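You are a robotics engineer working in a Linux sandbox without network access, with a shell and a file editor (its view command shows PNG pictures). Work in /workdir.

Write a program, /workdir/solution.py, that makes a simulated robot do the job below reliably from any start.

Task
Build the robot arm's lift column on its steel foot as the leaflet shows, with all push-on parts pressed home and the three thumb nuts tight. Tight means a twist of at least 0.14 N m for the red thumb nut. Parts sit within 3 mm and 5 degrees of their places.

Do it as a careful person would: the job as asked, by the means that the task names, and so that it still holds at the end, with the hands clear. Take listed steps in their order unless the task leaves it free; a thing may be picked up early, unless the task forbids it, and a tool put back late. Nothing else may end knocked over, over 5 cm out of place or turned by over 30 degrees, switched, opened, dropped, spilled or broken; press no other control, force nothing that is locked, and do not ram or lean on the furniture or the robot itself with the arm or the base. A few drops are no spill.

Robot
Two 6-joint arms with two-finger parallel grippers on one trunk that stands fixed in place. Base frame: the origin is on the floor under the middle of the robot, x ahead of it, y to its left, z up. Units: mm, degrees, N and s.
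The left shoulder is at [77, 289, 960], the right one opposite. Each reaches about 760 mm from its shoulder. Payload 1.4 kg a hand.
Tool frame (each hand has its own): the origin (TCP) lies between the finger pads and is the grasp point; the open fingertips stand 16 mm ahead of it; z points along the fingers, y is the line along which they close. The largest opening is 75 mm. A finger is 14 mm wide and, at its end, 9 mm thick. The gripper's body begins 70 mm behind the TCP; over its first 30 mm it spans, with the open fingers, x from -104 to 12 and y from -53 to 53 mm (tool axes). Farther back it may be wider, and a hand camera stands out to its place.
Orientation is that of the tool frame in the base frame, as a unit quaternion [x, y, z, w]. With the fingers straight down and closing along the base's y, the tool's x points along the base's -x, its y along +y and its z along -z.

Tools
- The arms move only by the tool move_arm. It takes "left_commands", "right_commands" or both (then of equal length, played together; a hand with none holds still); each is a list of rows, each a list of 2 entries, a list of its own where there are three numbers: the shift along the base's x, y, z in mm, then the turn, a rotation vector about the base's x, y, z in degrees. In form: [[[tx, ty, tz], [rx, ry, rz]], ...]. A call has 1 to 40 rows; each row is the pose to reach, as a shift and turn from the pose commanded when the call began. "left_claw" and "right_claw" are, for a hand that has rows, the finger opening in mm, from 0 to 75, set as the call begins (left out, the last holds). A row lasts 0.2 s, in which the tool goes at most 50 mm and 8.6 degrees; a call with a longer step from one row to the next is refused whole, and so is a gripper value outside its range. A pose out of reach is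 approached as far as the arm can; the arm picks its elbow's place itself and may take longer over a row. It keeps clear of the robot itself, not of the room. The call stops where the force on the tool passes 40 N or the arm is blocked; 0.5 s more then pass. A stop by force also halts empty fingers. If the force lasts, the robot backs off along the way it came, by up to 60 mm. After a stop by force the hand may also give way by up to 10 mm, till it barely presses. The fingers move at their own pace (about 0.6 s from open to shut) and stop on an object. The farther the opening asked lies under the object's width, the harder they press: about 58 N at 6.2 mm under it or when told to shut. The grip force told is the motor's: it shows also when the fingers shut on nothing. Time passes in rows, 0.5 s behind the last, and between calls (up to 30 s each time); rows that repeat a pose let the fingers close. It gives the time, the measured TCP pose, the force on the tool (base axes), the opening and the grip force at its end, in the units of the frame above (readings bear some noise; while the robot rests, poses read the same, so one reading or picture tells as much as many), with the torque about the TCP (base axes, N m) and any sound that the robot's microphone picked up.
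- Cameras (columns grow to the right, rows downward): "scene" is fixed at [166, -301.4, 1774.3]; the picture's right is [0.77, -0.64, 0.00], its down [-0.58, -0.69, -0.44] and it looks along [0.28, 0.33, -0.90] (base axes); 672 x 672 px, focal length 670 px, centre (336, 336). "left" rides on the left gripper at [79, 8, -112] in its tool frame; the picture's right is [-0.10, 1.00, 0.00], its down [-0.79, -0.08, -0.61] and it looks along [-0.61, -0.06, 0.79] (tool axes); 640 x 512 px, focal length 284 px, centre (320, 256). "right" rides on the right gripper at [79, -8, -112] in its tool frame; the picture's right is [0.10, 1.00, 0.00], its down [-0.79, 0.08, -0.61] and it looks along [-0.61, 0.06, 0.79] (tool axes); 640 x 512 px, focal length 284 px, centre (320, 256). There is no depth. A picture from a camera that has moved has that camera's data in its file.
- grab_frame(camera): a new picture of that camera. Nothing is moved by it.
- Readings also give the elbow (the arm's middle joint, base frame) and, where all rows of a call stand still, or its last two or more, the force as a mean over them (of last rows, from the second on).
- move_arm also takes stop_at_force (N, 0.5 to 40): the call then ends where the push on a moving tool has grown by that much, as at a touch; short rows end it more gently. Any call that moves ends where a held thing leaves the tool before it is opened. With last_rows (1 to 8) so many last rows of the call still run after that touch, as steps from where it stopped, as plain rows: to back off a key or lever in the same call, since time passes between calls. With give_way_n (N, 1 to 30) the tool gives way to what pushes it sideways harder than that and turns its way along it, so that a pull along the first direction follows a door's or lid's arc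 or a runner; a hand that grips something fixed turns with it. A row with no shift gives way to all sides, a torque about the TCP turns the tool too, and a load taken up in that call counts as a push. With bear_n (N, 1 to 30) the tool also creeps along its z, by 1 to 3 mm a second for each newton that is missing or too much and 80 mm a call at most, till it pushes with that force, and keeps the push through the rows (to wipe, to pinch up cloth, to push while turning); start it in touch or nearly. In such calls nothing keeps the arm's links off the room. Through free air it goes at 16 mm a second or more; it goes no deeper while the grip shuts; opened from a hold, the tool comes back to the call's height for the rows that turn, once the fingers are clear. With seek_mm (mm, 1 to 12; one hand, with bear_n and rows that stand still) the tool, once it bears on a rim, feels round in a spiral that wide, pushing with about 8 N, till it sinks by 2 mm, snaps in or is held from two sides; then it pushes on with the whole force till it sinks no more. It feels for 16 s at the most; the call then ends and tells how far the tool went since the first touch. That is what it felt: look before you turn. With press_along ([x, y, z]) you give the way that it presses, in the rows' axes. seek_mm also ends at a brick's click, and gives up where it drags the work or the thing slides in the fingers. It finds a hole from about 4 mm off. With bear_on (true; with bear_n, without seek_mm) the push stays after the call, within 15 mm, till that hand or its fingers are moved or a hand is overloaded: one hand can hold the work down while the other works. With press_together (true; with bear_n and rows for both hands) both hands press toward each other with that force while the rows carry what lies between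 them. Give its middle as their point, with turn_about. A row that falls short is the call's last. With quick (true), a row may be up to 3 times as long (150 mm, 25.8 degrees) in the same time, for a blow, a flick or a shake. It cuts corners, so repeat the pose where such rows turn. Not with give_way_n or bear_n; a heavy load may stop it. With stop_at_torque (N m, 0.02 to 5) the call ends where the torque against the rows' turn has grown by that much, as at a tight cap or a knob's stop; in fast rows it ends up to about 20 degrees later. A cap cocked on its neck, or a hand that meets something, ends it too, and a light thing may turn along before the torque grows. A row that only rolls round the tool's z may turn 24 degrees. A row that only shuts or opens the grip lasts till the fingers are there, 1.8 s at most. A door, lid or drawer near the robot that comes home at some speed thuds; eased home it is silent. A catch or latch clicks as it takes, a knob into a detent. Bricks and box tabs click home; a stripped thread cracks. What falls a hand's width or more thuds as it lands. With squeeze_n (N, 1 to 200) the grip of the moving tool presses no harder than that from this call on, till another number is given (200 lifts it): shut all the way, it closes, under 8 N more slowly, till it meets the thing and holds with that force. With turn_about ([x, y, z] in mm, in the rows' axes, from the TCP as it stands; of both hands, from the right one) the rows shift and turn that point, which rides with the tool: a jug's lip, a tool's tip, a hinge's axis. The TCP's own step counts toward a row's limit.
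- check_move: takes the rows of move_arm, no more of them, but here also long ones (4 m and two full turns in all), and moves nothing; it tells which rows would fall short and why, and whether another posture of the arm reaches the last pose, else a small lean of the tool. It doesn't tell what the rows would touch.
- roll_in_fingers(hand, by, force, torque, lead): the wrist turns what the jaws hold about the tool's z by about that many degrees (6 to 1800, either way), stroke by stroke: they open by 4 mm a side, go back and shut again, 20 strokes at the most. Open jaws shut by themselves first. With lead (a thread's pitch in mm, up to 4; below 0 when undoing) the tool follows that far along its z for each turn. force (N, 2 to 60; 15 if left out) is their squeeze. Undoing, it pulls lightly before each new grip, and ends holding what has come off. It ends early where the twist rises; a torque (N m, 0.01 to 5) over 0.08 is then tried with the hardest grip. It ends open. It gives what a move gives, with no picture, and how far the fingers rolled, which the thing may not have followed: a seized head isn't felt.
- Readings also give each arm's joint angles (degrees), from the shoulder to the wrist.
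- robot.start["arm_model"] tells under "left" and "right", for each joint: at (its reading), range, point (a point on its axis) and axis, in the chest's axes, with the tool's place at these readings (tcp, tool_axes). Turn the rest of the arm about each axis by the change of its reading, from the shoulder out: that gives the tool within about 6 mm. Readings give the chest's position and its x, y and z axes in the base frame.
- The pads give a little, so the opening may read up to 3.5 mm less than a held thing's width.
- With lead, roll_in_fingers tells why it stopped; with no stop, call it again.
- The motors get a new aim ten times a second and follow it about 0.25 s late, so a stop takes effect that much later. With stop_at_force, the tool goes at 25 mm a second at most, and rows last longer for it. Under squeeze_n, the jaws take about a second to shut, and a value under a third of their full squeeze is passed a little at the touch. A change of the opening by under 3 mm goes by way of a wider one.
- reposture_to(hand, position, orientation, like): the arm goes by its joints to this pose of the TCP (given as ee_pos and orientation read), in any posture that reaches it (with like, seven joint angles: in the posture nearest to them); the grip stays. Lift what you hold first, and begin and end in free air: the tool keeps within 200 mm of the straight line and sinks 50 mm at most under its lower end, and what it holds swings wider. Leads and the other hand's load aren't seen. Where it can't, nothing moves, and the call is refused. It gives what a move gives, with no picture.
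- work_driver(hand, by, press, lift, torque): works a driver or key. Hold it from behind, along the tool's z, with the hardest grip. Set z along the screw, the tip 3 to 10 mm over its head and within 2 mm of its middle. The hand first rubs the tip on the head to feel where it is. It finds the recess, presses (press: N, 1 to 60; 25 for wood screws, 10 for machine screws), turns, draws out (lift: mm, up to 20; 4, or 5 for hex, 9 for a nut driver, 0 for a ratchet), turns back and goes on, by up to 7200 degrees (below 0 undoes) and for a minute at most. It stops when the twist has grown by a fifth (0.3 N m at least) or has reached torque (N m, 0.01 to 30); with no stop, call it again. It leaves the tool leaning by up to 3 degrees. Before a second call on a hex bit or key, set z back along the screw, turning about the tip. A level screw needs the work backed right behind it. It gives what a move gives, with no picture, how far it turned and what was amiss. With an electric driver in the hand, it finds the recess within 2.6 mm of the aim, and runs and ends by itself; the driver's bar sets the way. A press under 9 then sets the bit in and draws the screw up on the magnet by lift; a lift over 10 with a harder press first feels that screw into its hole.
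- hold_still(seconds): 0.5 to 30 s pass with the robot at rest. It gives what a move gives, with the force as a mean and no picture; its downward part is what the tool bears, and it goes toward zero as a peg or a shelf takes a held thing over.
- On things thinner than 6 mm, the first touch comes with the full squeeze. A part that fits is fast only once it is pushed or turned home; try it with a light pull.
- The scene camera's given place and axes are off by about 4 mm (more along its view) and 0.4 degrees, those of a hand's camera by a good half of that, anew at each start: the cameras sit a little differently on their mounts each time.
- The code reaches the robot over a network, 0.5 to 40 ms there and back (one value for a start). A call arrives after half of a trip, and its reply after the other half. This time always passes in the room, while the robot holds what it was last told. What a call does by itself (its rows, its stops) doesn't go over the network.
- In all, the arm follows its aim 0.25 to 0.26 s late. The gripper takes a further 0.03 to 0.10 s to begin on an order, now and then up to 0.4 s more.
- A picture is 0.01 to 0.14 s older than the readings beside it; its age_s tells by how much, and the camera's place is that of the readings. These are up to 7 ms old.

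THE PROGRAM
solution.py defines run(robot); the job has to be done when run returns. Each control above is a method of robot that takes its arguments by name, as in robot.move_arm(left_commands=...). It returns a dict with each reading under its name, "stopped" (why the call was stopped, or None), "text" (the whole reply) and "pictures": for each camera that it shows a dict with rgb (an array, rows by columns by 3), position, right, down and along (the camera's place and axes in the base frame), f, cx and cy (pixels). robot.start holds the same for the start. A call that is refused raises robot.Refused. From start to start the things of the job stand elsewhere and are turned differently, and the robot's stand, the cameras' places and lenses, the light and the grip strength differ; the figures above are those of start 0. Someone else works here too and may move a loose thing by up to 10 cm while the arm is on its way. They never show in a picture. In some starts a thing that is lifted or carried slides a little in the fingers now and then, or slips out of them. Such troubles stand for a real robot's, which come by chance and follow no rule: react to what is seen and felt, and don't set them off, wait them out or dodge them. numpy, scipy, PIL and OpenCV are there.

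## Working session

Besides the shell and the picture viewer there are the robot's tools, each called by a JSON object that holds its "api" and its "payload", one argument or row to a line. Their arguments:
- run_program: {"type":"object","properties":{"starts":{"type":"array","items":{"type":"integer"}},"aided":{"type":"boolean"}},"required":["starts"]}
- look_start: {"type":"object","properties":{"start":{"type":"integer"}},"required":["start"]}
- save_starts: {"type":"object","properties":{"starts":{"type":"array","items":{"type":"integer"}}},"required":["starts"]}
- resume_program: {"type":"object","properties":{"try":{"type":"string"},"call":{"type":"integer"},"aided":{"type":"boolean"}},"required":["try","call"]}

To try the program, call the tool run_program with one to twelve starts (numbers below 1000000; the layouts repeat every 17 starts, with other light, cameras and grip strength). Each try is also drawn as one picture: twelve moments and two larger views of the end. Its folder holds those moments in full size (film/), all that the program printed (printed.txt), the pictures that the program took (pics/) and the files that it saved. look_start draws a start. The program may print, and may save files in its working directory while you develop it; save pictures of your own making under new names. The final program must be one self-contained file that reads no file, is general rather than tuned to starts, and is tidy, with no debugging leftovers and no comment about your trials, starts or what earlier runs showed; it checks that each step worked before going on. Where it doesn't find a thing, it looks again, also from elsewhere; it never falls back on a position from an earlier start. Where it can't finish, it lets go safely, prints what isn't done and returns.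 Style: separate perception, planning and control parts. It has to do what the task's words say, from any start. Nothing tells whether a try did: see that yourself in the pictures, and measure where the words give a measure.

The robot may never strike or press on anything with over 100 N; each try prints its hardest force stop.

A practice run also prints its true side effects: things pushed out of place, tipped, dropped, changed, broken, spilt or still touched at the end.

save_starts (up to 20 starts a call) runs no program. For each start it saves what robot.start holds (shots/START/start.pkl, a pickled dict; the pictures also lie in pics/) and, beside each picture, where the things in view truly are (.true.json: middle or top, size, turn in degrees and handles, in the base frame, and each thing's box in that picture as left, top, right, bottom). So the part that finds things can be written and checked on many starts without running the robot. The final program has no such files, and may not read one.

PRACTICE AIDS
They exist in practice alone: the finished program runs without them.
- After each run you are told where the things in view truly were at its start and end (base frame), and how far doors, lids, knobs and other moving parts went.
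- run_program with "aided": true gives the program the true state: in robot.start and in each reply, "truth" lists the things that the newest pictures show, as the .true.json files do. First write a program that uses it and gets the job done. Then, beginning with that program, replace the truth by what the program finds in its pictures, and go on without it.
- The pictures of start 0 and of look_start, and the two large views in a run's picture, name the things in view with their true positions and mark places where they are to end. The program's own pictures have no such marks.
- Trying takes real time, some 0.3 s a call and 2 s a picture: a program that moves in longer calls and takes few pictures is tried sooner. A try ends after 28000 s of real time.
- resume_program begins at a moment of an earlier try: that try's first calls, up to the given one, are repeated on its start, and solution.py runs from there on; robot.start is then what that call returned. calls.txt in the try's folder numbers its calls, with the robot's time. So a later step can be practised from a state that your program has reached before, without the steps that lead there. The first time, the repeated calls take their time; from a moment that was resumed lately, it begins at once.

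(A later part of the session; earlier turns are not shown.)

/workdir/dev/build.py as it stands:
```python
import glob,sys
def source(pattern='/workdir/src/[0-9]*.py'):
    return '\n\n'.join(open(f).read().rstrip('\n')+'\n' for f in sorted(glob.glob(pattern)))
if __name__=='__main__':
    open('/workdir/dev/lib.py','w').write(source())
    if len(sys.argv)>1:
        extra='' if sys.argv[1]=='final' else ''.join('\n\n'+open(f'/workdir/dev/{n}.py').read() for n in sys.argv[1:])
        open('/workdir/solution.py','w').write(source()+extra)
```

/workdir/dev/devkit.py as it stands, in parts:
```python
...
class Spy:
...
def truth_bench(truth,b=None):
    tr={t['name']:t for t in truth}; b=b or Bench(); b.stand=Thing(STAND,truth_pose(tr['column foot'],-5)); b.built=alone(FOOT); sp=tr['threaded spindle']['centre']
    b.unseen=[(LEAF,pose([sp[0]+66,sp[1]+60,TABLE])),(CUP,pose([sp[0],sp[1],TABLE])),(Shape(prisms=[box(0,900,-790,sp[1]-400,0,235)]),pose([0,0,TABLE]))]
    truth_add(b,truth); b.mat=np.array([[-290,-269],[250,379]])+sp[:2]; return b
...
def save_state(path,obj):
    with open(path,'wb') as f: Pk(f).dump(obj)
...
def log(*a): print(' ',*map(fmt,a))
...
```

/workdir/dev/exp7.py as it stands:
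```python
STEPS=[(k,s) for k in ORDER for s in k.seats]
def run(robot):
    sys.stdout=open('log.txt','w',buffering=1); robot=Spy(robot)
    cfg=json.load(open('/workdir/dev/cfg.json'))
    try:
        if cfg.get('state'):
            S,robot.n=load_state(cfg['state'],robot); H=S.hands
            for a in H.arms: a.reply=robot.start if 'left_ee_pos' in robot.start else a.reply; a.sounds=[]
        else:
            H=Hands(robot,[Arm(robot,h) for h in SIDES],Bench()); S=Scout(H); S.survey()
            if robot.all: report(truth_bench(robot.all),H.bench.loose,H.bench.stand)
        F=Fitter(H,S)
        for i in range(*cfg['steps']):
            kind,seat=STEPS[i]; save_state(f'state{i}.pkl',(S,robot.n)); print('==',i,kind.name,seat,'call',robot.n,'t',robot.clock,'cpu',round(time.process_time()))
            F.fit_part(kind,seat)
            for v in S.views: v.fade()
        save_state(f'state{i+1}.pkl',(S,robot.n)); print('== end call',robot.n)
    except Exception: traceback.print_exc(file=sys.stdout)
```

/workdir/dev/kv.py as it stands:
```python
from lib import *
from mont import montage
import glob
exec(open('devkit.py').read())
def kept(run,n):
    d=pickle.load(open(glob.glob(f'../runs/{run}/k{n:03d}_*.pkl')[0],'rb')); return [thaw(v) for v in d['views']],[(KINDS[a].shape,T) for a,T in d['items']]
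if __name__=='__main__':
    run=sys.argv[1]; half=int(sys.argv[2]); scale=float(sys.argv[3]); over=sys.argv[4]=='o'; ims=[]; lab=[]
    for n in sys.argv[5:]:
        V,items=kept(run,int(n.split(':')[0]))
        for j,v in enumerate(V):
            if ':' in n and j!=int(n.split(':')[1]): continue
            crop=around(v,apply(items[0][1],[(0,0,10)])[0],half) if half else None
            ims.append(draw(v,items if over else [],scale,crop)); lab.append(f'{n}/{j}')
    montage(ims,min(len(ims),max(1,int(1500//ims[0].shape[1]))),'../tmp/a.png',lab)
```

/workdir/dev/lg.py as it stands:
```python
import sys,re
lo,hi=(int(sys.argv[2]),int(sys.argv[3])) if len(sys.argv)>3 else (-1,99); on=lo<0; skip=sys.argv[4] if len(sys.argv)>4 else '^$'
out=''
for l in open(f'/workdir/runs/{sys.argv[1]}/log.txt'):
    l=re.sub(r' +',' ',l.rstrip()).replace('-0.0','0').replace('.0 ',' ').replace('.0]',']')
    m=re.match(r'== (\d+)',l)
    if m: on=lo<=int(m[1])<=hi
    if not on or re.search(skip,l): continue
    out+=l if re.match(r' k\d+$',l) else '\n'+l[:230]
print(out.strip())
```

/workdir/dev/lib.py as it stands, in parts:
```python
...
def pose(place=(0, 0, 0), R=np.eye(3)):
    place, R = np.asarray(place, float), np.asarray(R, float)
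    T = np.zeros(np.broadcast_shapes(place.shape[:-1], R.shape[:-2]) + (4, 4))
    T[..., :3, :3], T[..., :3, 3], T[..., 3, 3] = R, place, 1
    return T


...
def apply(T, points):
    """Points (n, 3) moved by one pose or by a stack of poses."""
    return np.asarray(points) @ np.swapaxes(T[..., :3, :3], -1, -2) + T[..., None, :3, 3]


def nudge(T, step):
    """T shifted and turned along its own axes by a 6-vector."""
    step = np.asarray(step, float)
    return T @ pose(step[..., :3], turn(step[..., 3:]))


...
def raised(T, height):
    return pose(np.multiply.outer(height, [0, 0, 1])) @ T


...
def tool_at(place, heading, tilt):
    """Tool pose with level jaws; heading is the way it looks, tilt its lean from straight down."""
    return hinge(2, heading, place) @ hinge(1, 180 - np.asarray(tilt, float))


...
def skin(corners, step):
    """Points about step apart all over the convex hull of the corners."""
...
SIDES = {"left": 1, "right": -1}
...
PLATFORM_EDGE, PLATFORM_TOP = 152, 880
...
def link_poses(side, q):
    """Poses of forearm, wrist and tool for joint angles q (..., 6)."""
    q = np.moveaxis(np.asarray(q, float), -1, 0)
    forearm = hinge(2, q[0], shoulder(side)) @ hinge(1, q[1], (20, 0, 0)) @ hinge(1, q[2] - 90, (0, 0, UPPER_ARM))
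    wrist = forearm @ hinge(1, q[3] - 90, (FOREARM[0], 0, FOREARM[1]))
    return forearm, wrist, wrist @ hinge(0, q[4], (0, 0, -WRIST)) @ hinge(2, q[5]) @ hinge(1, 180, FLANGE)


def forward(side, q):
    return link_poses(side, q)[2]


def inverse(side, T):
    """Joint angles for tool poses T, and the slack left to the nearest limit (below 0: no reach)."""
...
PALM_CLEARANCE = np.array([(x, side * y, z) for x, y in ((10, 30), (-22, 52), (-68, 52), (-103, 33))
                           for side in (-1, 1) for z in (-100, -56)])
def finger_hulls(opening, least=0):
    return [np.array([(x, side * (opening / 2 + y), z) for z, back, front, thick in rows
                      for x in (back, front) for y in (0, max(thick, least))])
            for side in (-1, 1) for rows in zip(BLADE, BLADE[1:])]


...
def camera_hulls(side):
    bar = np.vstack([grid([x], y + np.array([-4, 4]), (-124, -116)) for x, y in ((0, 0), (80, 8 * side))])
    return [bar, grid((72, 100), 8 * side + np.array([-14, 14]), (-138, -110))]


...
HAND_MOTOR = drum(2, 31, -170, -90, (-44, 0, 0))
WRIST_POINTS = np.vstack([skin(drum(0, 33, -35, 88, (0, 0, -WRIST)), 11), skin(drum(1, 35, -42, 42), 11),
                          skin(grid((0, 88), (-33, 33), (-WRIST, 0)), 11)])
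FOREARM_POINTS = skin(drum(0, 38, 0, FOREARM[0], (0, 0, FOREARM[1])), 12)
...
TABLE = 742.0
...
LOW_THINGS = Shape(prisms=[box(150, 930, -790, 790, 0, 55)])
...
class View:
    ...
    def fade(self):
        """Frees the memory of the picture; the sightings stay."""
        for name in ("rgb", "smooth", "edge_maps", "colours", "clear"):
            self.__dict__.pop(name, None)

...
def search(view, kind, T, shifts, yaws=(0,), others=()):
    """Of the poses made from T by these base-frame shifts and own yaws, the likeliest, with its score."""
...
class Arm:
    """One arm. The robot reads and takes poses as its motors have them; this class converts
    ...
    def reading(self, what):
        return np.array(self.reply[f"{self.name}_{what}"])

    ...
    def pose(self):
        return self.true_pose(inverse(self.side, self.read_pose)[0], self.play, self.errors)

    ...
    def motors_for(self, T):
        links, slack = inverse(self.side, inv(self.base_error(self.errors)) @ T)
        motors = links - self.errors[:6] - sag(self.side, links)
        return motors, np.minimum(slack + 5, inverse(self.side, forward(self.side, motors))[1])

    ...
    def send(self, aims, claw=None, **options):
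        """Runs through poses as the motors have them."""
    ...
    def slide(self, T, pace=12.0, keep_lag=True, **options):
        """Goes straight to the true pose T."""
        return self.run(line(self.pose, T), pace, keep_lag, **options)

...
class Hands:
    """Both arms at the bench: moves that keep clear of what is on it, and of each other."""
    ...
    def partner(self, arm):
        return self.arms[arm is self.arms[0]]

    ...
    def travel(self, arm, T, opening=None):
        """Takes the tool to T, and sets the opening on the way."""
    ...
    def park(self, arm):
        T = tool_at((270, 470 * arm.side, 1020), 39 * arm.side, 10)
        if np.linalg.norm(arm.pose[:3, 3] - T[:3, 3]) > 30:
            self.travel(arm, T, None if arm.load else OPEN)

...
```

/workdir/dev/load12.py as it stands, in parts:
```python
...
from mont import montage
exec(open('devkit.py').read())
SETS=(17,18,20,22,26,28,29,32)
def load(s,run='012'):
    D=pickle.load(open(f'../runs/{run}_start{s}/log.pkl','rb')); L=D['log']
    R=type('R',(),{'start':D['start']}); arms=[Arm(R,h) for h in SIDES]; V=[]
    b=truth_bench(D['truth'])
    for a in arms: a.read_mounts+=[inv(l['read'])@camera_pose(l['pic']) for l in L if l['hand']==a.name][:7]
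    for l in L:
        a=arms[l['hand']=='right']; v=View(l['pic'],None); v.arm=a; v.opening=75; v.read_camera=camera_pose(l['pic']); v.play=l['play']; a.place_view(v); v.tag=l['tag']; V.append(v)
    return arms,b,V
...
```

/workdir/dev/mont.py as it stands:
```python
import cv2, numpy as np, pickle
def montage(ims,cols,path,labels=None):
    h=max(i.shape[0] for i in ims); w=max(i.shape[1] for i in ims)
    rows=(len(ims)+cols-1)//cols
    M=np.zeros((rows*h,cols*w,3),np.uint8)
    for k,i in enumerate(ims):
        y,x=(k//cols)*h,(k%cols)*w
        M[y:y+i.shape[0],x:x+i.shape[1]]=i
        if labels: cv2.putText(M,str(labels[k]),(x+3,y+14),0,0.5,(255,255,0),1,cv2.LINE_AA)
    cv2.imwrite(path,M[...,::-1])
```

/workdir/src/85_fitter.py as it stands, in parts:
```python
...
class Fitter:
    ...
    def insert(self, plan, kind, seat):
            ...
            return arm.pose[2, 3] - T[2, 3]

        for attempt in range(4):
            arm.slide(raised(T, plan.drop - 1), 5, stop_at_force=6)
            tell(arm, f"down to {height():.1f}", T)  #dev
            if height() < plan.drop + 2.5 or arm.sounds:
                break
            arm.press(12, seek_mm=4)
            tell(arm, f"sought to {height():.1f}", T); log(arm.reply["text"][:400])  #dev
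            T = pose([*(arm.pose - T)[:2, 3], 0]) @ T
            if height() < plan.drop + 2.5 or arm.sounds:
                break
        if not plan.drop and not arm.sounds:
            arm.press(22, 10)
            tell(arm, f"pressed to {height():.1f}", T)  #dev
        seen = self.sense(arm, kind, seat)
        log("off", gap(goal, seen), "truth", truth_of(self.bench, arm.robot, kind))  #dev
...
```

```bash
cd /workdir/dev; cat > t20.py <<'EOF'
from lib import *
import pickle,re,collections
out=pickle.load(open('../runs/015_start10/chk.pkl','rb'))
print(collections.Counter(re.sub(r'\d+','N',t)[:150] for T,t in out).most_common(6))
rows=[]
for T,t in out:
    q,_=inverse(1,T); f,w,tool=link_poses(1,q)
    def d(P): return np.hypot((P[:,0]-PLATFORM_EDGE).clip(0),(P[:,2]-PLATFORM_TOP).clip(0)).min()
    cam=np.vstack([skin(h,5) for h in camera_hulls(1)]); H=np.vstack([skin(h,5) for h in finger_hulls(75)+[PALM_CLEARANCE,HAND_MOTOR]])
    m=re.search(r'short by (\d+)',t)
    rows.append((d(apply(tool,cam)),d(apply(tool,H)),d(apply(w,WRIST_POINTS)),d(apply(f,FOREARM_POINTS)),'body' in t,int(m[1]) if m else 0,*apply(tool,[(86,8,-124)])[0][[0,2]],*w[[0,2],3]))
rows=np.array(rows); np.set_printoptions(precision=0,suppress=True,linewidth=150)
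for k,n in enumerate(['cam','hand','wrist','fore']):
    r=rows[rows[:,:4].argmin(1)==k]; print(n,'bad',np.sort(r[r[:,4]==1][:,k])[::-1][:25],'ok',np.sort(r[r[:,4]==0][:,k])[:25])
EOF
python t20.py
```

```text
[('every row is in reach', 208), ('left hand would fall short: row N (row N: the arm would meet the other arm; short by N.N mm and N.N degrees; no clear posture reaches the last pose fr', 44), ("left hand would fall short: row N (row N: the arm would meet the robot's body; short by N.N mm and N.N degrees; no clear posture reaches the last pose", 3), ('left hand would fall short: row N (row N: the arm would meet the other arm; short by N.N mm and N.N degrees; another posture of the arm reaches the la', 3), ("left hand would fall short: row N (row N: the arm would meet the robot's body; short by N.N mm and N.N degrees; another posture of the arm reaches the", 2)]
cam bad [15. 12.  4.] ok [ 2.  2.  2.  3.  3.  4.  4.  6.  6.  6.  6.  6.  7.  7.  7.  8.  8.  8.  9.  9.  9.  9. 11. 11. 11.]
hand bad [11. 10.] ok [ 7. 11. 16. 17. 18. 19. 20. 20. 20. 22. 23. 24. 24. 24. 25. 25. 25. 26. 27. 28. 29. 29. 29. 30. 30.]
wrist bad [] ok [40.]
fore bad [] ok []
```

```bash
cd /workdir/dev; python - <<'EOF'
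s=open('exp7.py').read()
s=s.replace("    except Exception: traceback.print_exc(file=sys.stdout)","""    except Exception as e:
        frames=[f for f,_ in traceback.walk_tb(e.__traceback__)]
        print('ERR',repr(e)[:200],' > '.join(f'{f.f_code.co_name}:{n}' for f,n in traceback.walk_tb(e.__traceback__)))
        for v in S.views: v.fade()
        save_state('error.pkl',(S,robot.n,[{k:v for k,v in f.f_locals.items() if isinstance(v,(np.ndarray,float,int,Arm))} for f in frames if f.f_code.co_name=='travel']))""")
open('exp7.py','w').write(s)
s=open('../src/85_fitter.py').read()
s=s.replace('log(arm.reply["text"][:400])','log(extra(arm.reply))')
open('../src/85_fitter.py','w').write(s)
open('devkit.py','a').write('''
def extra(r):
    return {k:str(v)[:200] for k,v in r.items() if v and not k.startswith(('left_','right_','chest','clock','text','pictures','truth','stopped'))}
''')
EOF
echo '{"steps":[0,15]}' > cfg.json; python build.py devkit exp7
```

```text
(no output)
```

{"api": "run_program", "payload": {
  "starts": [0,2],
  "aided": true
}}

```text
start 0: the program ran to its end; ended at 988 s after 413 calls; force stops 0; side effects: lift switch on the floor; picture: runs/016_start0/film.png
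truly, at the start (base frame, mm): column foot middle [466.0, 6.0, 838.0], turned -88.0 degrees; stepper motor middle [588.0, -143.0, 772.0], turned -139.0 degrees; orange carriage middle [417.0, 242.0, 751.0], turned -90.0 degrees; blue micro servo middle [602.0, -253.0, 758.0], turned -34.0 degrees; white top plate middle [565.0, 267.0, 749.0], turned 76.0 degrees; red-sealed ball bearing middle [564.0, -203.0, 746.0], turned 175.0 degrees; black bump stop middle [322.0, -51.0, 750.0], turned -122.0 degrees; flanged rod bearing middle [477.0, -120.0, 760.0], turned -152.0 degrees; black bump stop middle [420.0, -154.0, 750.0], turned 142.0 degrees; flanged rod bearing middle [366.0, -204.0, 760.0], turned 5.0 degrees; black bump stop middle [547.0, -290.0, 750.0], turned 106.0 degrees; flanged rod bearing middle [326.0, 20.0, 760.0], turned -108.0 degrees; blue shaft coupler middle [335.0, 110.0, 754.0], turned -172.0 degrees; threaded spindle middle [593.0, -45.0, 815.0], turned -90.0 degrees; limit switch module middle [520.0, -187.0, 755.0], turned 90.0 degrees; yellow pinion middle [432.0, -272.0, 749.0], turned 13.0 degrees
truly, at the end (base frame, mm): column foot middle [446.0, -7.0, 838.0], turned -96.0 degrees; stepper motor middle [429.0, -2.0, 779.0], turned 51.0 degrees; orange carriage middle [445.0, -3.0, 842.0], turned -96.0 degrees; blue micro servo middle [407.0, 4.0, 857.0], turned -88.0 degrees; white top plate middle [565.0, 267.0, 749.0], turned 76.0 degrees; red-sealed ball bearing middle [564.0, -203.0, 746.0], turned 175.0 degrees; black bump stop middle [448.0, 51.0, 825.0], turned -84.0 degrees; flanged rod bearing middle [492.0, 134.0, 756.0], turned 85.0 degrees; black bump stop middle [436.0, -64.0, 825.0], turned 122.0 degrees; flanged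 rod bearing middle [504.0, 37.0, 764.0], turned 128.0 degrees; black bump stop middle [499.0, -13.0, 825.0], turned 169.0 degrees; flanged rod bearing middle [472.0, -42.0, 764.0], turned 159.0 degrees; blue shaft coupler middle [364.0, 62.0, 762.0], turned -91.0 degrees; threaded spindle middle [430.0, 37.0, 758.0], turned -110.0 degrees; yellow pinion middle [433.0, -273.0, 749.0], turned 13.0 degrees; purple hand wheel middle [440.0, -212.0, 752.0], turned 160.0 degrees

start 2: the program ran to its end; ended at 364 s after 160 calls; force stops 0; side effects: lift coupler is still touched; picture: runs/016_start2/film.png
truly, at the start (base frame, mm): column foot middle [507.0, 9.0, 838.0], turned -87.0 degrees; stepper motor middle [486.0, 155.0, 772.0], turned 140.0 degrees; orange carriage middle [449.0, 294.0, 751.0], turned 95.0 degrees; blue micro servo middle [551.0, -182.0, 758.0], turned 171.0 degrees; white top plate middle [599.0, 243.0, 749.0], turned -81.0 degrees; red-sealed ball bearing middle [395.0, 56.0, 746.0], turned -62.0 degrees; black bump stop middle [391.0, 170.0, 750.0], turned -98.0 degrees; flanged rod bearing middle [595.0, -123.0, 760.0], turned -180.0 degrees; black bump stop middle [476.0, -160.0, 750.0], turned -55.0 degrees; flanged rod bearing middle [685.0, -246.0, 760.0], turned 136.0 degrees; black bump stop middle [395.0, -253.0, 750.0], turned -73.0 degrees; flanged rod bearing middle [516.0, -230.0, 760.0], turned -5.0 degrees; blue shaft coupler middle [524.0, -123.0, 754.0], turned 38.0 degrees; threaded spindle middle [643.0, -45.0, 815.0], turned -90.0 degrees; limit switch module middle [719.0, -301.0, 755.0], turned 12.0 degrees; yellow pinion middle [575.0, -242.0, 749.0], turned 180.0 degrees
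truly, at the end (base frame, mm): column foot middle [507.0, 9.0, 838.0], turned -87.0 degrees; stepper motor middle [498.0, 10.0, 780.0], turned -87.0 degrees; orange carriage middle [449.0, 294.0, 751.0], turned 95.0 degrees; blue micro servo middle [551.0, -182.0, 758.0], turned 171.0 degrees; white top plate middle [599.0, 243.0, 749.0], turned -81.0 degrees; red-sealed ball bearing middle [395.0, 56.0, 746.0], turned -62.0 degrees; black bump stop middle [391.0, 170.0, 750.0], turned -98.0 degrees; flanged rod bearing middle [595.0, -123.0, 760.0], turned -180.0 degrees; black bump stop middle [476.0, -160.0, 750.0], turned -55.0 degrees; flanged rod bearing middle [685.0, -246.0, 760.0], turned 136.0 degrees; black bump stop middle [395.0, -253.0, 750.0], turned -73.0 degrees; flanged rod bearing middle [516.0, -230.0, 760.0], turned -5.0 degrees; blue shaft coupler middle [501.0, 10.0, 810.0], turned 47.0 degrees; threaded spindle middle [643.0, -45.0, 815.0], turned -90.0 degrees; limit switch module middle [447.0, 9.0, 811.0], turned 90.0 degrees; yellow pinion middle [575.0, -242.0, 749.0], turned 180.0 degrees
```

```bash
cd /workdir/dev; python lg.py 016_start0 -1 4 | cut -c1-200; echo; python lg.py 016_start2 | cut -c1-200
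```

```text
19 step 75 1; rod 69 1 | err [1.3 3.2]
== 0 stepper motor (0, 0, 8) call 52 t 134.9 cpu 94
 plan False right merit 10.6 tilt -21 grip (0,0,42) 4.6 drop 0 heading 130.0
 pick fit 0.75 275 [-1.8 1.1 -0.3 -0.2 -0.7 0.7] k1
 shut c60 F [0.6 -0.3 -0.3] w 3.9
 set down c64 F [1.1 0.1 2] w 3.9 stopped in row 7 (right hand): the force on the to
 plan True left merit 26.4 tilt 56 grip (0,0,42) 4.6 drop 0 heading 1.92
 pick fit 0.68 362 [3.1 0.5 0.5 0.3 -0.1 -3.2] k2
 shut c74 F [-2.9 3.3 -0.4] w 3.8
 anchor 0.62 545 [0.1 1.3 -0.5] held 0.27 287 [-0.5 -2.5 0.7 -1.5 0 0.5] k3
 off [0.7 -0.7 29.2 0.6 1.3 -0.6]
 anchor 0.54 554 [0.3 1.7 0.2] held 0.28 267 [0.6 1.5 -0.3 -0.5 -1 3.7] k4
 off [-0.1 2.8 18.9 1.2 -0.4 0.3]
 down to 18.1 c85 d [2.6 -0.2] F [-1.5 1.2 0.9] w 3.8 stopped in row 3 (left hand): the force on the too
 sought to 15.6 c86 d [2.8 0.3] F [-1.7 -0.1 7] w 4.0
 {"left joints allow a turn about the tool's z of": '[150.0, -80]', 'the left tool went since the first touch': '[-0.2, -1.2, -0.4]'}
 down to 18.4 c87 d [2.6 -1.1] F [-0.1 -1.6 1.1] w 4 stopped in row 3 (left hand): the force on the too
 sought to 14 c88 d [-1.1 -4.2] F [2.4 0.7 6.4] w 4.0
 {"left joints allow a turn about the tool's z of": '[150.0, -80]', 'the left tool went since the first touch': '[-1.5, 0.4, -2.1]'}
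 down to 15.8 c89 d [2.3 1.6] F [0.4 1 1.8] w 4 stopped in row 4 (left hand): the force on the too
 sought to 12.5 c90 d [-0.8 -0.1] F [2.9 2.6 7.4] w 4.0
 {"left joints allow a turn about the tool's z of": '[150.0, -80]', 'the left tool went since the first touch': '[-2.0, 0.8, -1.3]'}
 down to 14.7 c91 d [3.4 1.9] F [-1.7 1 2.7] w 4 stopped in row 7 (left hand): the force on the too
 sought to 12.6 c92 d [2.2 -0.5] F [1.8 -1.2 6.2] w 4.0
 {"left joints allow a turn about the tool's z of": '[150.0, -80]', 'the left tool went since the first touch': '[-0.2, -1.2, -0.1]'}
 pressed to 9.2 c93 d [5.8 -0.2] F [-7.6 2.4 17.7] w 4.0
 anchor 0.29 454 [0 0 0] held 0.23 162 [0.2 0.3 1.4 2.6 0 -1.6] k5
 off [14.9 26 15.5 18.8 -11.1 6.6] truth (([9.8 11.1],[15 89],97,14))
 seen at (9.6,0.00) truth (([10.9 12.9],[16 87],100,11)) k6
== 1 limit switch (0, -52, 56) call 97 t 301.5 cpu 105
 plan True right merit 31.3 tilt 32 grip (0,0,12.5) 19.4 drop 0 heading 1.92
 pick fit 0.81 160 [0 0.5 -0.6 0 0 -0.5] k7
 shut c105 F [0.1 0.3 0.9] w 18.6
 anchor 0.62 866 [0 -0.5 0.5] held 0.39 111 [-0.9 1.4 -0.2 1 0.1 -0.3] k8
 off [0.9 1.8 18.9 0.3 -0.1 0]
 anchor 0.64 804 [-0.2 -1.7 -0.5] held 0.41 104 [0.6 1.6 -0.4 1.5 -0.1 0.4] k9
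 off [1.1 3.7 9.5 2.9 0 0]
 down to 1.8 c116 d [0.4 0.2] F [0 -0.2 0.5] w 18.6 stopped in row 2 (right hand): the force on the to
 pressed to -1.5 c117 d [1.3 -0.7] F [-5.5 -2.5 21.9] w 18.6
 anchor 0.64 723 [-0.6 1 3.5] held 0.42 104 [0.1 1.2 -0.8 0.4 -0.1 0.2] k10
 off [-1.5 2.1 1.5 0.4 -0.9 0.9] truth (([-2.1 -54],[55 82],-180,2))
 seen at (-1.79,0.46) truth (([-2.1 -54],[56 82],-180,0)) k11
== 2 shaft coupler (0, 0, 56) call 121 t 339.2 cpu 111
 plan True right merit 14.3 tilt -21 grip (0,0,8) 18.7 drop 0 heading 151.9
 pick fit 0.83 109 [1.2 -0.3 0.3 -0.1 -0.4 0] k12
 shut c128 F [1.7 3.5 0.5] w 17.4
 anchor 0.49 983 [0 -0.7 0] held 0.90 68 [1.1 0.5 0.6 0.1 -1.4 0] k13
 off [0.8 1.8 27.6 -0.1 -1.3 0]
 anchor 0.48 919 [-0.5 -0.1 -0.3] held 0.94 69 [-0.1 0 0.6 0 -0.1 0] k14
 off [0 -1.1 19.2 -0.2 -0.1 0]
 down to 7.2 c139 d [1.1 0] F [-0.9 0.5 1.6] w 17.4 stopped in row 5 (right hand): the force on the to
 sought to 3.6 c140 d [-0.2 1.1] F [2 3.5 8.2] w 17.4
 {"right joints allow a turn about the tool's z of": '[230.0, 0]', 'the right tool went since the first touch': '[-0.5, 1.4, -2]'}
 down to 6.3 c141 d [2 -1.8] F [0.9 2.5 3.8] w 17.4 stopped in row 3 (right hand): the force on the to
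 sought to -0.4 c142 d [0.3 -2.2] F [0.1 4.7 11.4] w 17.4
 {"right joints allow a turn about the tool's z of": '[70.0, 0]', 'the right tool went since the first touch': '[-1.5, -0.1, -4.9]'}
 pressed to -2.3 c143 d [0.1 -0.2] F [-2.6 1.8 21.7] w 17.4
 anchor 0.45 886 [-0.8 2.6 3.9] held 0.84 68 [0 0.1 -1 0 0.3 0] k15
 off [2.5 0.5 0.9 2.8 -3.8 3.5] truth (([-1.2 -2],[58 84],-85,4))
 seen at (2.1,0.59) truth (([-1.2 -2],[58 83],-84,0)) k16
== 3 spindle (0, 0, 69) call 147 t 407.1 cpu 117
 plan True right merit 31.9 tilt 39 grip (0,0,95) 8 drop 0 heading 31.9
 pick fit 0.81 171 [-0.6 3 0.2 0.1 1.3 0] k17
 shut c154 F [-3.5 -1.6 -0.3] w 6.1 thud
 anchor 0.50 596 [1.5 0 -0.4] held 0.55 160 [2.8 0.7 -2 0.1 -1.5 0] k18
 off [2.8 1.5 20.7 0.1 -1.4 0]
 anchor 0.50 668 [1.4 -0.4 0] held 0.64 159 [0.2 -0.1 -0.5 -0.2 0.3 0] k19
 off [0.2 -0.8 17.1 -0.3 0.4 0]
 down to 11.6 c164 d [0.5 0.1] F [2.2 0.6 2.3] w 6.1 stopped in row 4 (right hand): the force on the to
 sought to -52 c165 d [-16.6 10.5] F [0.5 0.7 1.4] w 6.6 stopped in row 6 (right hand): it sank and bears a snap
 {"right joints allow a turn about the tool's z of": '[110.0, -130]', 'the right tool went since the first touch': '[-18.1, 10.9, -63]', 'heard': 'snap'}
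 anchor 0.42 1146 [0 -0.6 0.2] held 0.68 45 [-3.7 -0.1 1.6 -0.3 1.5 0] k20
 off [-14.7 43.7 -47.3 12.9 2.1 1.7] truth (([-18.1 -25.4],[19 162],2,14))
 seen at (15.4,0.00) truth (([-18.1 -26.4],[19 162],2,13)) k21
== 4 bump stop (0, 58, 75) call 169 t 445 cpu 122
 plan True right merit 26.1 tilt 45 grip (0,0,2.5) 27.8 drop 60 heading 79.9
 pick fit 0.89 114 [1.7 1 -1 0 0.1 0] k22
 shut c176 F [-1.9 0.1 0.5] w 25.6 snap
 anchor 0.47 426 [-0.6 0.6 -0.4] held 0.63 77 [0.8 0.5 0.3 -0.1 0.5 0] k23
 off [-1 -0.4 128.7 -0.5 0.7 0]
 anchor 0.47 440 [0.5 -1 -1] held 0.59 78 [0.8 0.2 -0.2 -0.1 -0.2 0] k24
 off [-0.6 -1.1 121.3 -0.4 -0.4 0]
 down to 117.7 c187 d [-0.5 0.1] F [0 0.2 -0.6] w 25.6 stopped in row 2 (right hand): the force on the to
 sought to 41.7 c188 d [0.5 2.2] F [0.6 0 -0.2] w 25.6
 {"right joints allow a turn about the tool's z of": '[170.0, -70]'}
 anchor 0.29 1021 [0 0 0] held 0.89 51 [1 0 -0.2 0 0.1 0] k25
 off [4.1 0.5 42.3 -0.2 -0.2 0.2] truth (([0.8 57],[118 134],-85,1))
 seen at (-0.47,0.88) truth (([0.9 58],[75 91],-86,0)) k26

19 limi 73 2 | err [0.9 1.9]
== 0 stepper motor (0, 0, 8) call 40 t 93.4 cpu 47
 plan False left merit 20.5 tilt 0 grip (0,-4,25) 42 drop 0 heading -150.0
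 pick fit 0.78 372 [-0.9 0.5 -0.4 -0.3 -0.3 0.6] k1
 shut c47 F [-3.7 1 1] w 41.4
 set down c52 F [1.3 -2.1 0.7] w 41.4 stopped in row 3 (left hand): the force on the too
 plan True right merit 26.4 tilt 56 grip (0,0,42) 4.6 drop 0 heading 2.5
 pick fit 0.69 400 [0.4 1.1 -1 -0.5 -0.3 -1.3] k2
 shut c62 F [-0.4 -0.4 0.5] w 4.1
 anchor 0.74 547 [1 -0.5 0.7] held 0.68 288 [0.2 2 -0.8 1.2 -0.2 1.1] k3
 off [-0.9 3.5 24.7 1.5 -1.1 1.6]
 anchor 0.75 520 [1.3 -0.8 0.4] held 0.72 264 [0 -0.2 0 -0.1 0 0.2] k4
 off [0.2 -0.1 15.2 -0.3 0.1 -0.1]
 down to 8.6 c73 d [1.6 0.8] F [4.7 3.2 -5.5] w 4.1 stopped in row 4 (right hand): the force on the to
 sought to -5.2 c74 d [0.4 -0.3] F [-0.8 -1.7 9.3] w 4.1
 {"right joints allow a turn about the tool's z of": '[80.0, -150]', 'the right tool went since the first touch': '[-0.4, -1.3, -0.3]'}
 pressed to -8.5 c75 d [2.3 -1.2] F [-10.6 -2.3 20.1] w 4.1
 anchor 0.65 461 [0.9 1.1 6.5] held 0.00 0 [0 0 0 0 0 0] k5
 off [-0.2 9 -0.7 7.3 0.4 -1.8] truth (([-0.4 0.5],[8 68],0,0))
 seen at (-0.58,0.00) truth (([-0.4 0.5],[8 68],0,0)) k6
== 1 limit switch (0, -52, 56) call 79 t 193 cpu 60
 plan False right merit 23.8 tilt 45 grip (0,0,12.5) 6.9 drop 0 heading -80.0
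 pick fit 0.00 158 [7.8 -9 0.1 0.1 0 -11.3] k7
 MISSING
 plan False right merit 23.6 tilt 51 grip (0,0,12.5) 6.9 drop 0 heading 40.0
 pick fit 0.74 168 [-1.9 2.4 -1.6 0.3 0 1.1] k8
 shut c94 F [-1.1 0.3 0.3] w 5.8
 set down c98 F [0.3 0 -1.5] w 5.8 stopped in row 7 (right hand): the force on the to
 plan True left merit 31.4 tilt 32 grip (0,0,12.5) 19.4 drop 0 heading 2.5
 pick fit 0.85 160 [2.1 0.3 -0.1 -0.1 -0.1 0.8] k9
 shut c105 F [0.3 -1.3 0.7] w 18.8
 anchor 0.72 870 [0.3 0.5 0.4] held 0.66 108 [-0.2 -1.8 -0.2 -0.3 0.1 0.1] k10
 off [0.9 -1.6 17.5 0.3 -0.1 0]
 anchor 0.72 830 [0.3 0.7 -0.1] held 0.63 108 [-0.1 -0.8 -0.4 0.1 0 -0.2] k11
 off [-1.4 -2.6 11.8 -0.7 0.1 0]
 down to -1 c116 d [-0.6 -0.5] F [-0.4 1 0] w 18.8
 pressed to -5.3 c117 d [1.5 0.7] F [-6 1.9 22.3] w 18.8
 anchor 0.74 709 [-0.5 -1.5 3.5] held 0.62 108 [0 0 -0.2 0.7 -0.1 -0.3] k12
 off [-1.2 -0.8 -1.3 -0.3 -0.9 -0.8] truth (([0.9 -55.1],[56 82],178,1))
 seen at (-1.57,0.60) truth (([-0.2 -56.1],[56 82],-178,0)) k13
== 2 shaft coupler (0, 0, 56) call 121 t 268.9 cpu 81
 plan False right merit 15.6 tilt 8 grip (0,0,8) 18.7 drop 0 heading 40.0
 pick fit 0.93 112 [-0.3 0 -0.4 0.1 -0.1 0] k14
 shut c128 F [0.6 -0.4 0.9] w 17.6
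 set down c132 F [0.5 0.1 2.1] w 17.6 stopped in row 6 (right hand): the force on the to
 plan True left merit 20.6 tilt -21 grip (0,0,8) 18.7 drop 0 heading -159.5
 pick fit 0.73 110 [-1.2 1.2 0.1 0 -0.2 0] k15
 shut c142 F [1.8 -3.3 -0.2] w 17.8
 anchor 0.72 1085 [0.2 1.3 0] held 0.91 78 [0.6 0 0.5 -0.1 -1.2 0] k16
 off [0.6 -0.7 25.1 -0.2 -1.2 0]
 anchor 0.73 1021 [0.7 1.9 0] held 0.94 78 [0 0 0.1 -0.1 -0.1 0] k17
 off [-0.7 0.4 17.4 -0.1 0.1 0]
 down to 12.1 c152 d [0.1 0.3] F [1.4 -2.9 -0.2] w 17.8 stopped in row 3 (left hand): the force on the too
 sought to 4.5 c153 d [2 1.7] F [-1 0.6 2.3] w 17.8 stopped in row 6 (left hand): it sank and bears ag
 {"left joints allow a turn about the tool's z of": '[0.0, -70]', 'the left tool went since the first touch': '[1.2, 1.0, -5.4]'}
 down to 5.6 c154 d [0.8 1.6] F [2.2 -4.1 1.5] w 17.8 stopped in row 3 (left hand): the force on the too
 sought to -1.1 c155 d [2.9 4.5] F [-5.4 -1.2 8.2] w 17.8
 {"left joints allow a turn about the tool's z of": '[0.0, -60]', 'the left tool went since the first touch': '[2.0, 0.9, -4.5]'}
 pressed to -4.5 c156 d [-0.5 0.4] F [-6.8 -3.8 22.5] w 17.8
 anchor 0.62 902 [-1.5 -3.4 4.1] held 0.80 77 [-0.2 0.1 0.6 0.1 0.4 0] k18
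 off [1.1 -0.7 0.1 -0.9 -9.6 0.3] truth (([-1.2 1.1],[54 83],136,9))
 seen at (-2.9,0.60) truth (([-1.3 -0.9],[55 82],134,4)) k19
== 3 spindle (0, 0, 69) call 160 t 364.4 cpu 92
 plan True right merit 31.7 tilt 45 grip (0,0,95) 8 drop 0 heading 32.5
ERR Trouble('no free way') run:1911 > fit_part:1790 > pick:1689 > park:1525 > travel:1512
```

```bash
cd /workdir/dev; python kv.py 016_start2 60 4 o 10 11 12 13 17 18
```

```text
(no output)
```

View /workdir/tmp/a.png

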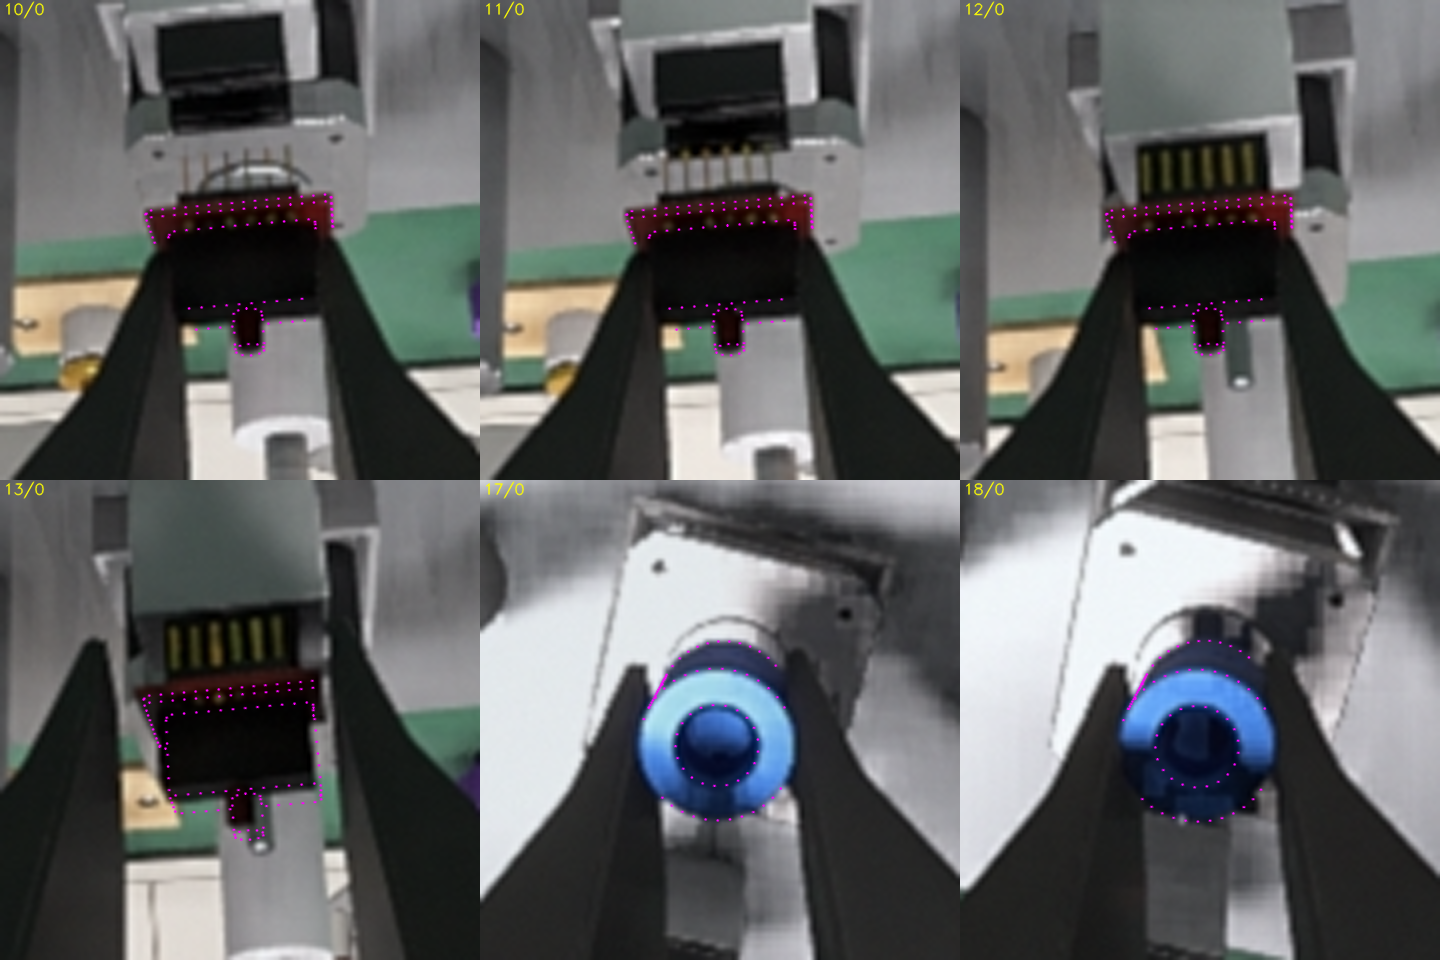

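```bash
cd /workdir/dev; python lg.py 016_start0 5 15 'joints allow|pick fit' | cut -c1-150 | sed 's/stopped in row [0-9]* ([a-z]* hand)://' | head -120
```

```text
== 5 bump stop (58, 0, 75) call 192 t 486.1 cpu 128
 plan True right merit 28.7 tilt 45 grip (0,0,2.5) 27.8 drop 30 heading 19.9 k27
 shut c198 F [-0.3 -0.2 2.1] w 26.5
 anchor 0.47 764 [-1.9 0.1 0.3] held 0.64 78 [1.2 0.6 -0.8 0 1.8 0] k28
 off [-1 1.8 129.7 -0.1 2.1 0]
 anchor 0.44 733 [-0.8 -1.1 -0.1] held 0.65 80 [1.3 0.4 -0.3 0.1 -0.5 0] k29
 off [2 -1.5 121.5 0.2 -0.8 0]
 down to 33.8 c208 d [3.5 2] F [1.4 -0.3 1.7] w 26.5
 sought to -3.2 c209 d [4.9 0.7] F [-4.5 -3.5 5.2] w 26  it sank and bears a
 anchor 0.33 1300 [-1.6 -0.2 1.1] held 0.82 33 [-0.9 0.1 0.6 0 8.7 0] k30
 off [6.6 0.2 0 0.5 -0.6 -0.3] truth (([57.9 0],[75 92],-139,1),([0.9 58],[75 91],-86,0))
 seen at (-0.19,0.65) truth (([57.9 0],[75 91],-139,0),([0.9 58],[75 91],-86,0)) k31
== 6 bump stop (-58, 0, 75) call 213 t 523.2 cpu 133
 plan True left merit 28.3 tilt 45 grip (0,0,2.5) 27.8 drop 30 heading -40.1 k32
 TOUCH c218 F [-1.1 1.1 4.5] w 46.1  the force on the too
 shut c221 F [0.2 0.6 0.7] w 26.5
 anchor 0.33 995 [-0.4 1.8 1.1] held 0.60 79 [1.7 -0.3 0.4 -0.2 1 0] k33
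 off [0.6 0.9 131.2 0.4 1 0]
 anchor 0.31 1012 [-0.7 1.8 0.2] held 0.59 79 [1.5 -0.2 -0.3 -0.2 -0.5 0] k34
 off [1.6 -0.4 120.8 -0.2 -1 0]
 down to 31.7 c232 d [2.8 -1.6] F [0.2 0.1 1.1] w 25.8
 anchor 0.34 1401 [-0.1 -0.7 0.6] held 0.67 52 [1.1 0.2 -0.3 -0.1 0.2 0] k35
 off [6.5 -0.4 32 0 -0.2 -0.4] truth (([-58.2 0],[108 125],17,2),([57.9 0],[75 91],-139,0),([0.9 58],[75 91],-86,0))
 seen at (-1.13,0.75) truth (([-58.2 0],[75 91],17,0),([57.9 0],[75 91],-139,0),([0.9 58],[75 91],-86,0)) k36
== 7 carriage (0, 0, 91) call 236 t 562.2 cpu 138
 plan True left merit 30.4 tilt 45 grip (0,-50,2.5) 30 drop 0 heading 1.92 k37
 shut c243 F [0.8 0.2 0.5] w 28.9
 anchor 0.43 971 [-0.8 -0.6 0.5] held 0.72 304 [0 2.2 -1.2 -0.3 0 0.2] k38
 off [-1.9 -2.4 127.1 -1.2 0.7 -0.2]
 anchor 0.42 936 [0 1 0.1] held 0.71 304 [0 0.1 0 0 0 0] k39
 off [-1.5 1 123.4 0.2 -0.1 -0.1]
 down to 62.9 c254 d [8.7 -3.6] F [-1.5 2.1 -1.6] w 28.9  the force on the to
 sought to 31.5 c255 d [6.6 -4] F [-1 -1 2.9] w 28.9  it sank and bears ag
 down to 31.8 c256 d [-1.4 -1.5] F [-0.7 -0.7 1.3] w 28.9  the force on the too
 sought to 24.8 c257 d [-1.4 -1.7] F [-2 0.2 3] w 28.9  it sank and bears ag
 down to 24.6 c258 d [-0.1 -0.1] F [0 0 -0.1] w 28.9  the force on the too
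 sought to 19.6 c259 d [-6.8 0.2] F [-7.1 6.4 4.2] w 29.4  it sank and bears ag
 down to 20.8 c260 d [-0.1 -0.7] F [-1.5 0.8 2] w 29.2  the force on the too
 sought to 14 c261 d [-5.4 -4.9] F [-12 -4.2 12.2] w 29.3
 pressed to 11 c262 d [0.8 0.1] F [-20.1 -0.6 20] w 29.6
 anchor 0.27 1158 [0 0 0] held 0.29 297 [0.2 -2.9 -0.5 0.4 0.8 -0.6] k40
 off [14.6 -5.9 43.9 29.4 -15.4 -2.8] truth (([0.7 1.1],[96 198],0,26))
 seen at (77.2,0.00) truth (([-4.9 0.6],[91 110],-5,0)) k41
== 8 rod bearing (0, 58, 93) call 266 t 643.7 cpu 143
 plan True left merit 25.9 tilt 51 grip (0,0,29) 18.6 drop 0 heading -88.1 k42
 shut c273 F [-0.2 -1 1.5] w 17.0
 anchor 0.17 321 [0 0 0] held 0.53 175 [1.4 0.3 0.2 0.3 0.8 0] k43
 off [-1 0.5 111 0.2 0.7 0]
 anchor 0.15 391 [0 0 0] held 0.53 174 [0 -0.1 -0.4 0.3 1.3 0] k44
 off [0.5 0.6 103.8 0.5 0.9 0]
 down to 100.6 c283 d [1 2.1] F [-1.3 0.5 -1.4] w 17  the force on the too
 sought to 21.6 c284 d [1.2 1.9] F [-0.7 -0.2 0.1] w 17.0
 down to 9.1 c285 d [-1.4 0.2] F [0.1 -0.3 -2] w 17  the force on the too
 sought to -6.5 c286 d [-0.8 3.2] F [-4.8 2 9.5] w 16.9
 pressed to -12.5 c287 d [-0.4 -0.2] F [-3.8 9.9 21.3] w 17.0
 anchor 0.15 978 [0 0 0] held 0.40 27 [-0.8 0 0 0 1.4 0] k45
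 off [-0.9 -0.1 -10.8 -0.5 -5.9 -1.6] truth (([-26.5 75.6],[85 129],76,16))
 seen at (0.25,0.14) truth (([-55.5 54.5],[-2 46],-154,110)) k46
== 9 rod bearing (58, 0, 93) call 291 t 704.2 cpu 147
 plan True right merit 29.6 tilt 32 grip (0,0,22) 18.6 drop 0 heading 31.9 k47
 shut c299 F [0.9 0.5 -0.4] w 17.5
 anchor 0.13 805 [0 0 0] held 0.46 154 [1.3 0.4 -0.6 -0.1 0.8 0] k48
 off [2.1 -0.4 110.9 -0.3 1.1 0]
 anchor 0.14 914 [0 0 0] held 0.50 152 [4.4 0.5 -1.2 0 -2.4 0] k49
 off [3.9 1.6 102.7 0.1 -2.3 0]
 down to 13.8 c310 d [0.9 1.6] F [-1.1 -0.7 -0.4] w 17.5  the force on the t
 sought to -2.9 c311 d [1.8 3.3] F [-0.7 -1.4 2.2] w 17.6  it sank and bears a
 pressed to -5.5 c312 d [0.3 0.8] F [-10.1 -6 21.9] w 17.6
 anchor 0.13 1413 [0 0 0] held 0.12 16 [0 0 0 0 -0.1 0] k50
 off [5.2 2.9 -5.3 0.5 -1.7 0.1] truth (([-55.5 54.5],[-2 46],-154,110),([43.1 25.6],[94 130],-28,1))
 seen at (30.3,0.32) truth (([-55.5 54.5],[-2 46],-154,110),([33.2 33.6],[-2 46],-106,70)) k51
== 10 rod bearing (-58, 0, 93) call 316 t 746.1 cpu 152
 plan True right merit 27.6 tilt 56 grip (0,0,22) 18.6 drop 0 heading 7.9 k52
 shut c323 F [-1 -0.1 0.4] w 17.2
 anchor 0.17 346 [0 0 0] held 0.71 170 [3.3 0.7 -0.8 0 0 0] k53
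 off [1.7 -0.8 111.2 -0.2 0.5 0]
 anchor 0.13 375 [0 0 0] held 0.73 170 [0.8 0.2 0 0 -0.1 0] k54
 off [2.3 0.8 105.6 0.1 -0.3 0]
 down to 72.8 c334 d [0.9 2.7] F [-0.9 -1.7 -0.3] w 17.2  the force on the to
 sought to 64.9 c335 d [6.4 6.5] F [0.8 -0.4 11.8] w 17.2
 down to 66.5 c336 d [4.9 0.4] F [2.9 1.2 0.7] w 17.2  the force on the to
 sought to 64.8 c337 d [5.1 -0.1] F [0.1 -3.6 10.3] w 17.2
 down to 67.7 c338 d [2.5 -0.6] F [-0.1 0.7 0.9] w 17.2  the force on the to
 sought to 65.3 c339 d [1.7 -3.6] F [-1.4 -3.9 13.1] w 17.2
 down to 68.3 c340 d [2.6 -1.4] F [0.4 -1.1 2.9] w 17.2  the force on the to
 sought to -1.9 c341 d [-2.8 -8.8] F [-1.7 -1.4 6.3] w 17.2
 pressed to -6.8 c342 d [5.9 -0.5] F [-12.4 -6 19.9] w 17.4
 anchor 0.12 974 [0 0 0] held 0.40 18 [0.1 0 -0.6 0 -0.2 0] k55
 off [31.3 -5.6 3.2 9.4 -28.2 -5.7] truth (([-69 29.9],[92 143],-90,30),([-56.4 53.4],[-2 46],-154,110),([32.2 33.5],[-2 46],-105,70))
 seen at (18.3,0.17) truth (([-49.7 57.1],[-2 46],-137,110),([32.2 33.5],[-2 46],-105,70)) k56
== 11 servo (0, -52, 99) call 346 t 856.9 cpu 157
 plan True right merit 29.6 tilt 32 grip (0,0,13) 23 drop 0 heading 1.92 k57
 TOUCH c350 F [0.5 -1.1 2] w 41.6  the force on the to
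 shut c353 F [1.4 -0.1 0.8] w 21.6
 anchor 0.21 1420 [0 0 0] held 0.67 81 [-0.7 0.2 -0.1 -1.7 0.1 -0.7] k58
 off [0.8 1.8 24.4 -1.8 0 -0.6]
 anchor 0.19 1386 [0 0 0] held 0.70 83 [-0.1 -0.3 -0.6 -2.9 0 -0.2] k59
 off [-0.4 1.4 16 -2.7 0.1 -0.3]
 down to 0.1 c364 d [-0.8 -0.4] F [-0.8 -0.2 0.1] w 21.6
 pressed to -6.8 c365 d [1.3 -1.8] F [-10.3 -0.8 23.1] w 21.6
 anchor 0.17 1358 [0 0 0] held 0.71 44 [-0.1 0 -0.1 -0.5 0 0] k60
 off [2.5 2.1 -6.6 1.2 -1.5 -0.4] truth (([-5.7 -36.8],[97 130],8,6))
 seen at (0.31,0.14) truth (([-6.9 -34.9],[99 131],8,0)) k61
== 12 pinion (0, -52, 126) call 369 t 893.5 cpu 163
 plan True right merit 31.6 tilt 32 grip (0,0,4) 23.4 drop 0 heading 7.9 k62
 MISSING
 plan True right merit 31.6 tilt 32 grip (0,0,4) 23.4 drop 0 heading 7.9 k63
 MISSING
 plan True right merit 31.6 tilt 32 grip (0,0,4) 23.4 drop 0 heading 7.9 k64
 MISSING
 plan True right merit 31.6 tilt 32 grip (0,0,4) 23.4 drop 0 heading 7.9 k65
 MISSING
 plan True right merit 31.6 tilt 32 grip (0,0,4) 23.4 drop 0 heading 7.9 k66
 MISSING
 plan True right merit 31.6 tilt 32 grip (0,0,4) 23.4 drop 0 heading 7.9 k67
 MISSING
== 13 top plate (0, 0, 174) call 412 t 981.8 cpu 201
 plan False left merit 25.4 tilt 8 grip (0,38,2) 36 drop 0 heading -70.0
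ERR Trouble('the right arm was stopped: row 7 (row 7: joint 4 at its end (1 is at the shoulder); short by 30 mm and 3 degrees)') run:1911 > fit_part:1
```

```bash
cd /workdir/dev; sed -n 1,200p exp6.py | cut -c1-260 | head -80
```

```text
def run(robot):
    sys.stdout=open('log.txt','w',buffering=1); robot=Spy(robot); L=[]; t0=time.process_time()
    arms=[Arm(robot,h) for h in SIDES]; b=Bench(); H=Hands(robot,arms,b); S=Scout(H)
    look0=Arm.look; adopt0=Scout.adopt
    def look(a):
        v=look0(a); L.append(dict(hand=a.name,tag='',pic=robot.last['pictures'][a.name],read=a.read_pose,play=a.play)); return v
    def adopt(s,things,least):
        r=adopt0(s,things,least); print('views',len(L),'t',robot.clock,'cpu',round(time.process_time()-t0),'doubt',[(t.kind.name[:5],round(t.quality,2)) for t in r],'missing',[k.name[:5] for k in s.missing({k:len(k.seats) for k in ORDER})]); return r
    Arm.look=look; Scout.adopt=adopt
    try:
        S.survey(); report(truth_bench(robot.all),b.loose,b.stand)
        for a in arms: print(a.errors[:12])
        print(gap(truth_bench(robot.all).foot,b.foot))
    except Exception: traceback.print_exc(file=sys.stdout)
    pickle.dump(dict(start=robot.start,log=L,truth=robot.all),open('log.pkl','wb')); print(len(L),robot.n,robot.clock)
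    Arm.look=look0; Scout.adopt=adopt0; save_state('state0.pkl',(S,robot.n))
```

```bash
cd /workdir/dev; cat > exp9.py <<'EOF'
def run(robot):
    sys.stdout=open('log.txt','w',buffering=1); robot=Spy(robot)
    arms=[Arm(robot,h) for h in SIDES]; b=truth_bench(robot.all); H=Hands(robot,arms,b); out=[]
    b.unseen.append((LOW_THINGS,pose((0,0,TABLE-30))))
    def rec(arm,tag): out.append((tag,arm.side,arm.aim.copy(),arm.read_pose,arm.reading('contact_force'),arm.reading('wrist_torque'),arm.reading('joint angles')))
    for arm,p,hd,tilt in ((arms[0],(330,330),0,0),(arms[0],(480,350),10,40),(arms[0],(330,330),60,20),(arms[1],(330,-130),20,10),(arms[1],(330,-130),-40,-15)):
        H.park(H.partner(arm))
        T=tool_at((*p,TABLE+16),hd,tilt)
        H.travel(arm,raised(T,60),0)
        rng=np.random.default_rng(0)
        for k in range(4):
            A=pose([*rng.normal(0,0.7,2),0])@raised(T,45)
            if k==0: lag=0
            m=arm.motors_for(raised(A[None],np.array([3,6,6,4,2,0.])))[0]+lag
            arm.send(forward(arm.side,m)); lag=inverse(arm.side,arm.aim)[0]-inverse(arm.side,arm.read_pose)[0]
            e1=(arm.read_pose-forward(arm.side,arm.motors_for(A)[0]))[:3,3]
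            m=arm.motors_for(raised(A[None],np.array([-1,-2,-3,-4.])))[0]+lag; arm.send(forward(arm.side,m))
            e2=(arm.read_pose-forward(arm.side,arm.motors_for(raised(A,-4))[0]))[:3,3]
            print(k,'err',e1,'then',e2,'lag',lag); rec(arm,'air')
        arm.slide(raised(T,-25),3,stop_at_force=6); rec(arm,'touch'); A=arm.aim.copy()
        for d in ((0,0,-2),(0,0,-4),(0,0,-6),(0,0,-8),(2,0,-8),(-2,0,-8),(0,2,-8),(0,-2,-8),(0,0,-8)):
            arm.send(np.array([pose(d)@A]*3)); rec(arm,'press')
        for r in ((1,0,0),(0,1,0),(0,0,2),(-1,0,0),(0,-1,0),(0,0,-2)):
            arm.send(np.array([nudge(pose((0,0,-8))@A,(0,0,0,*r))]*3)); rec(arm,'turn')
        arm.slide(raised(T,60),10,False)
        pickle.dump(out,open('stiff.pkl','wb'))
EOF
python build.py devkit exp9
```

```text
(no output)
```

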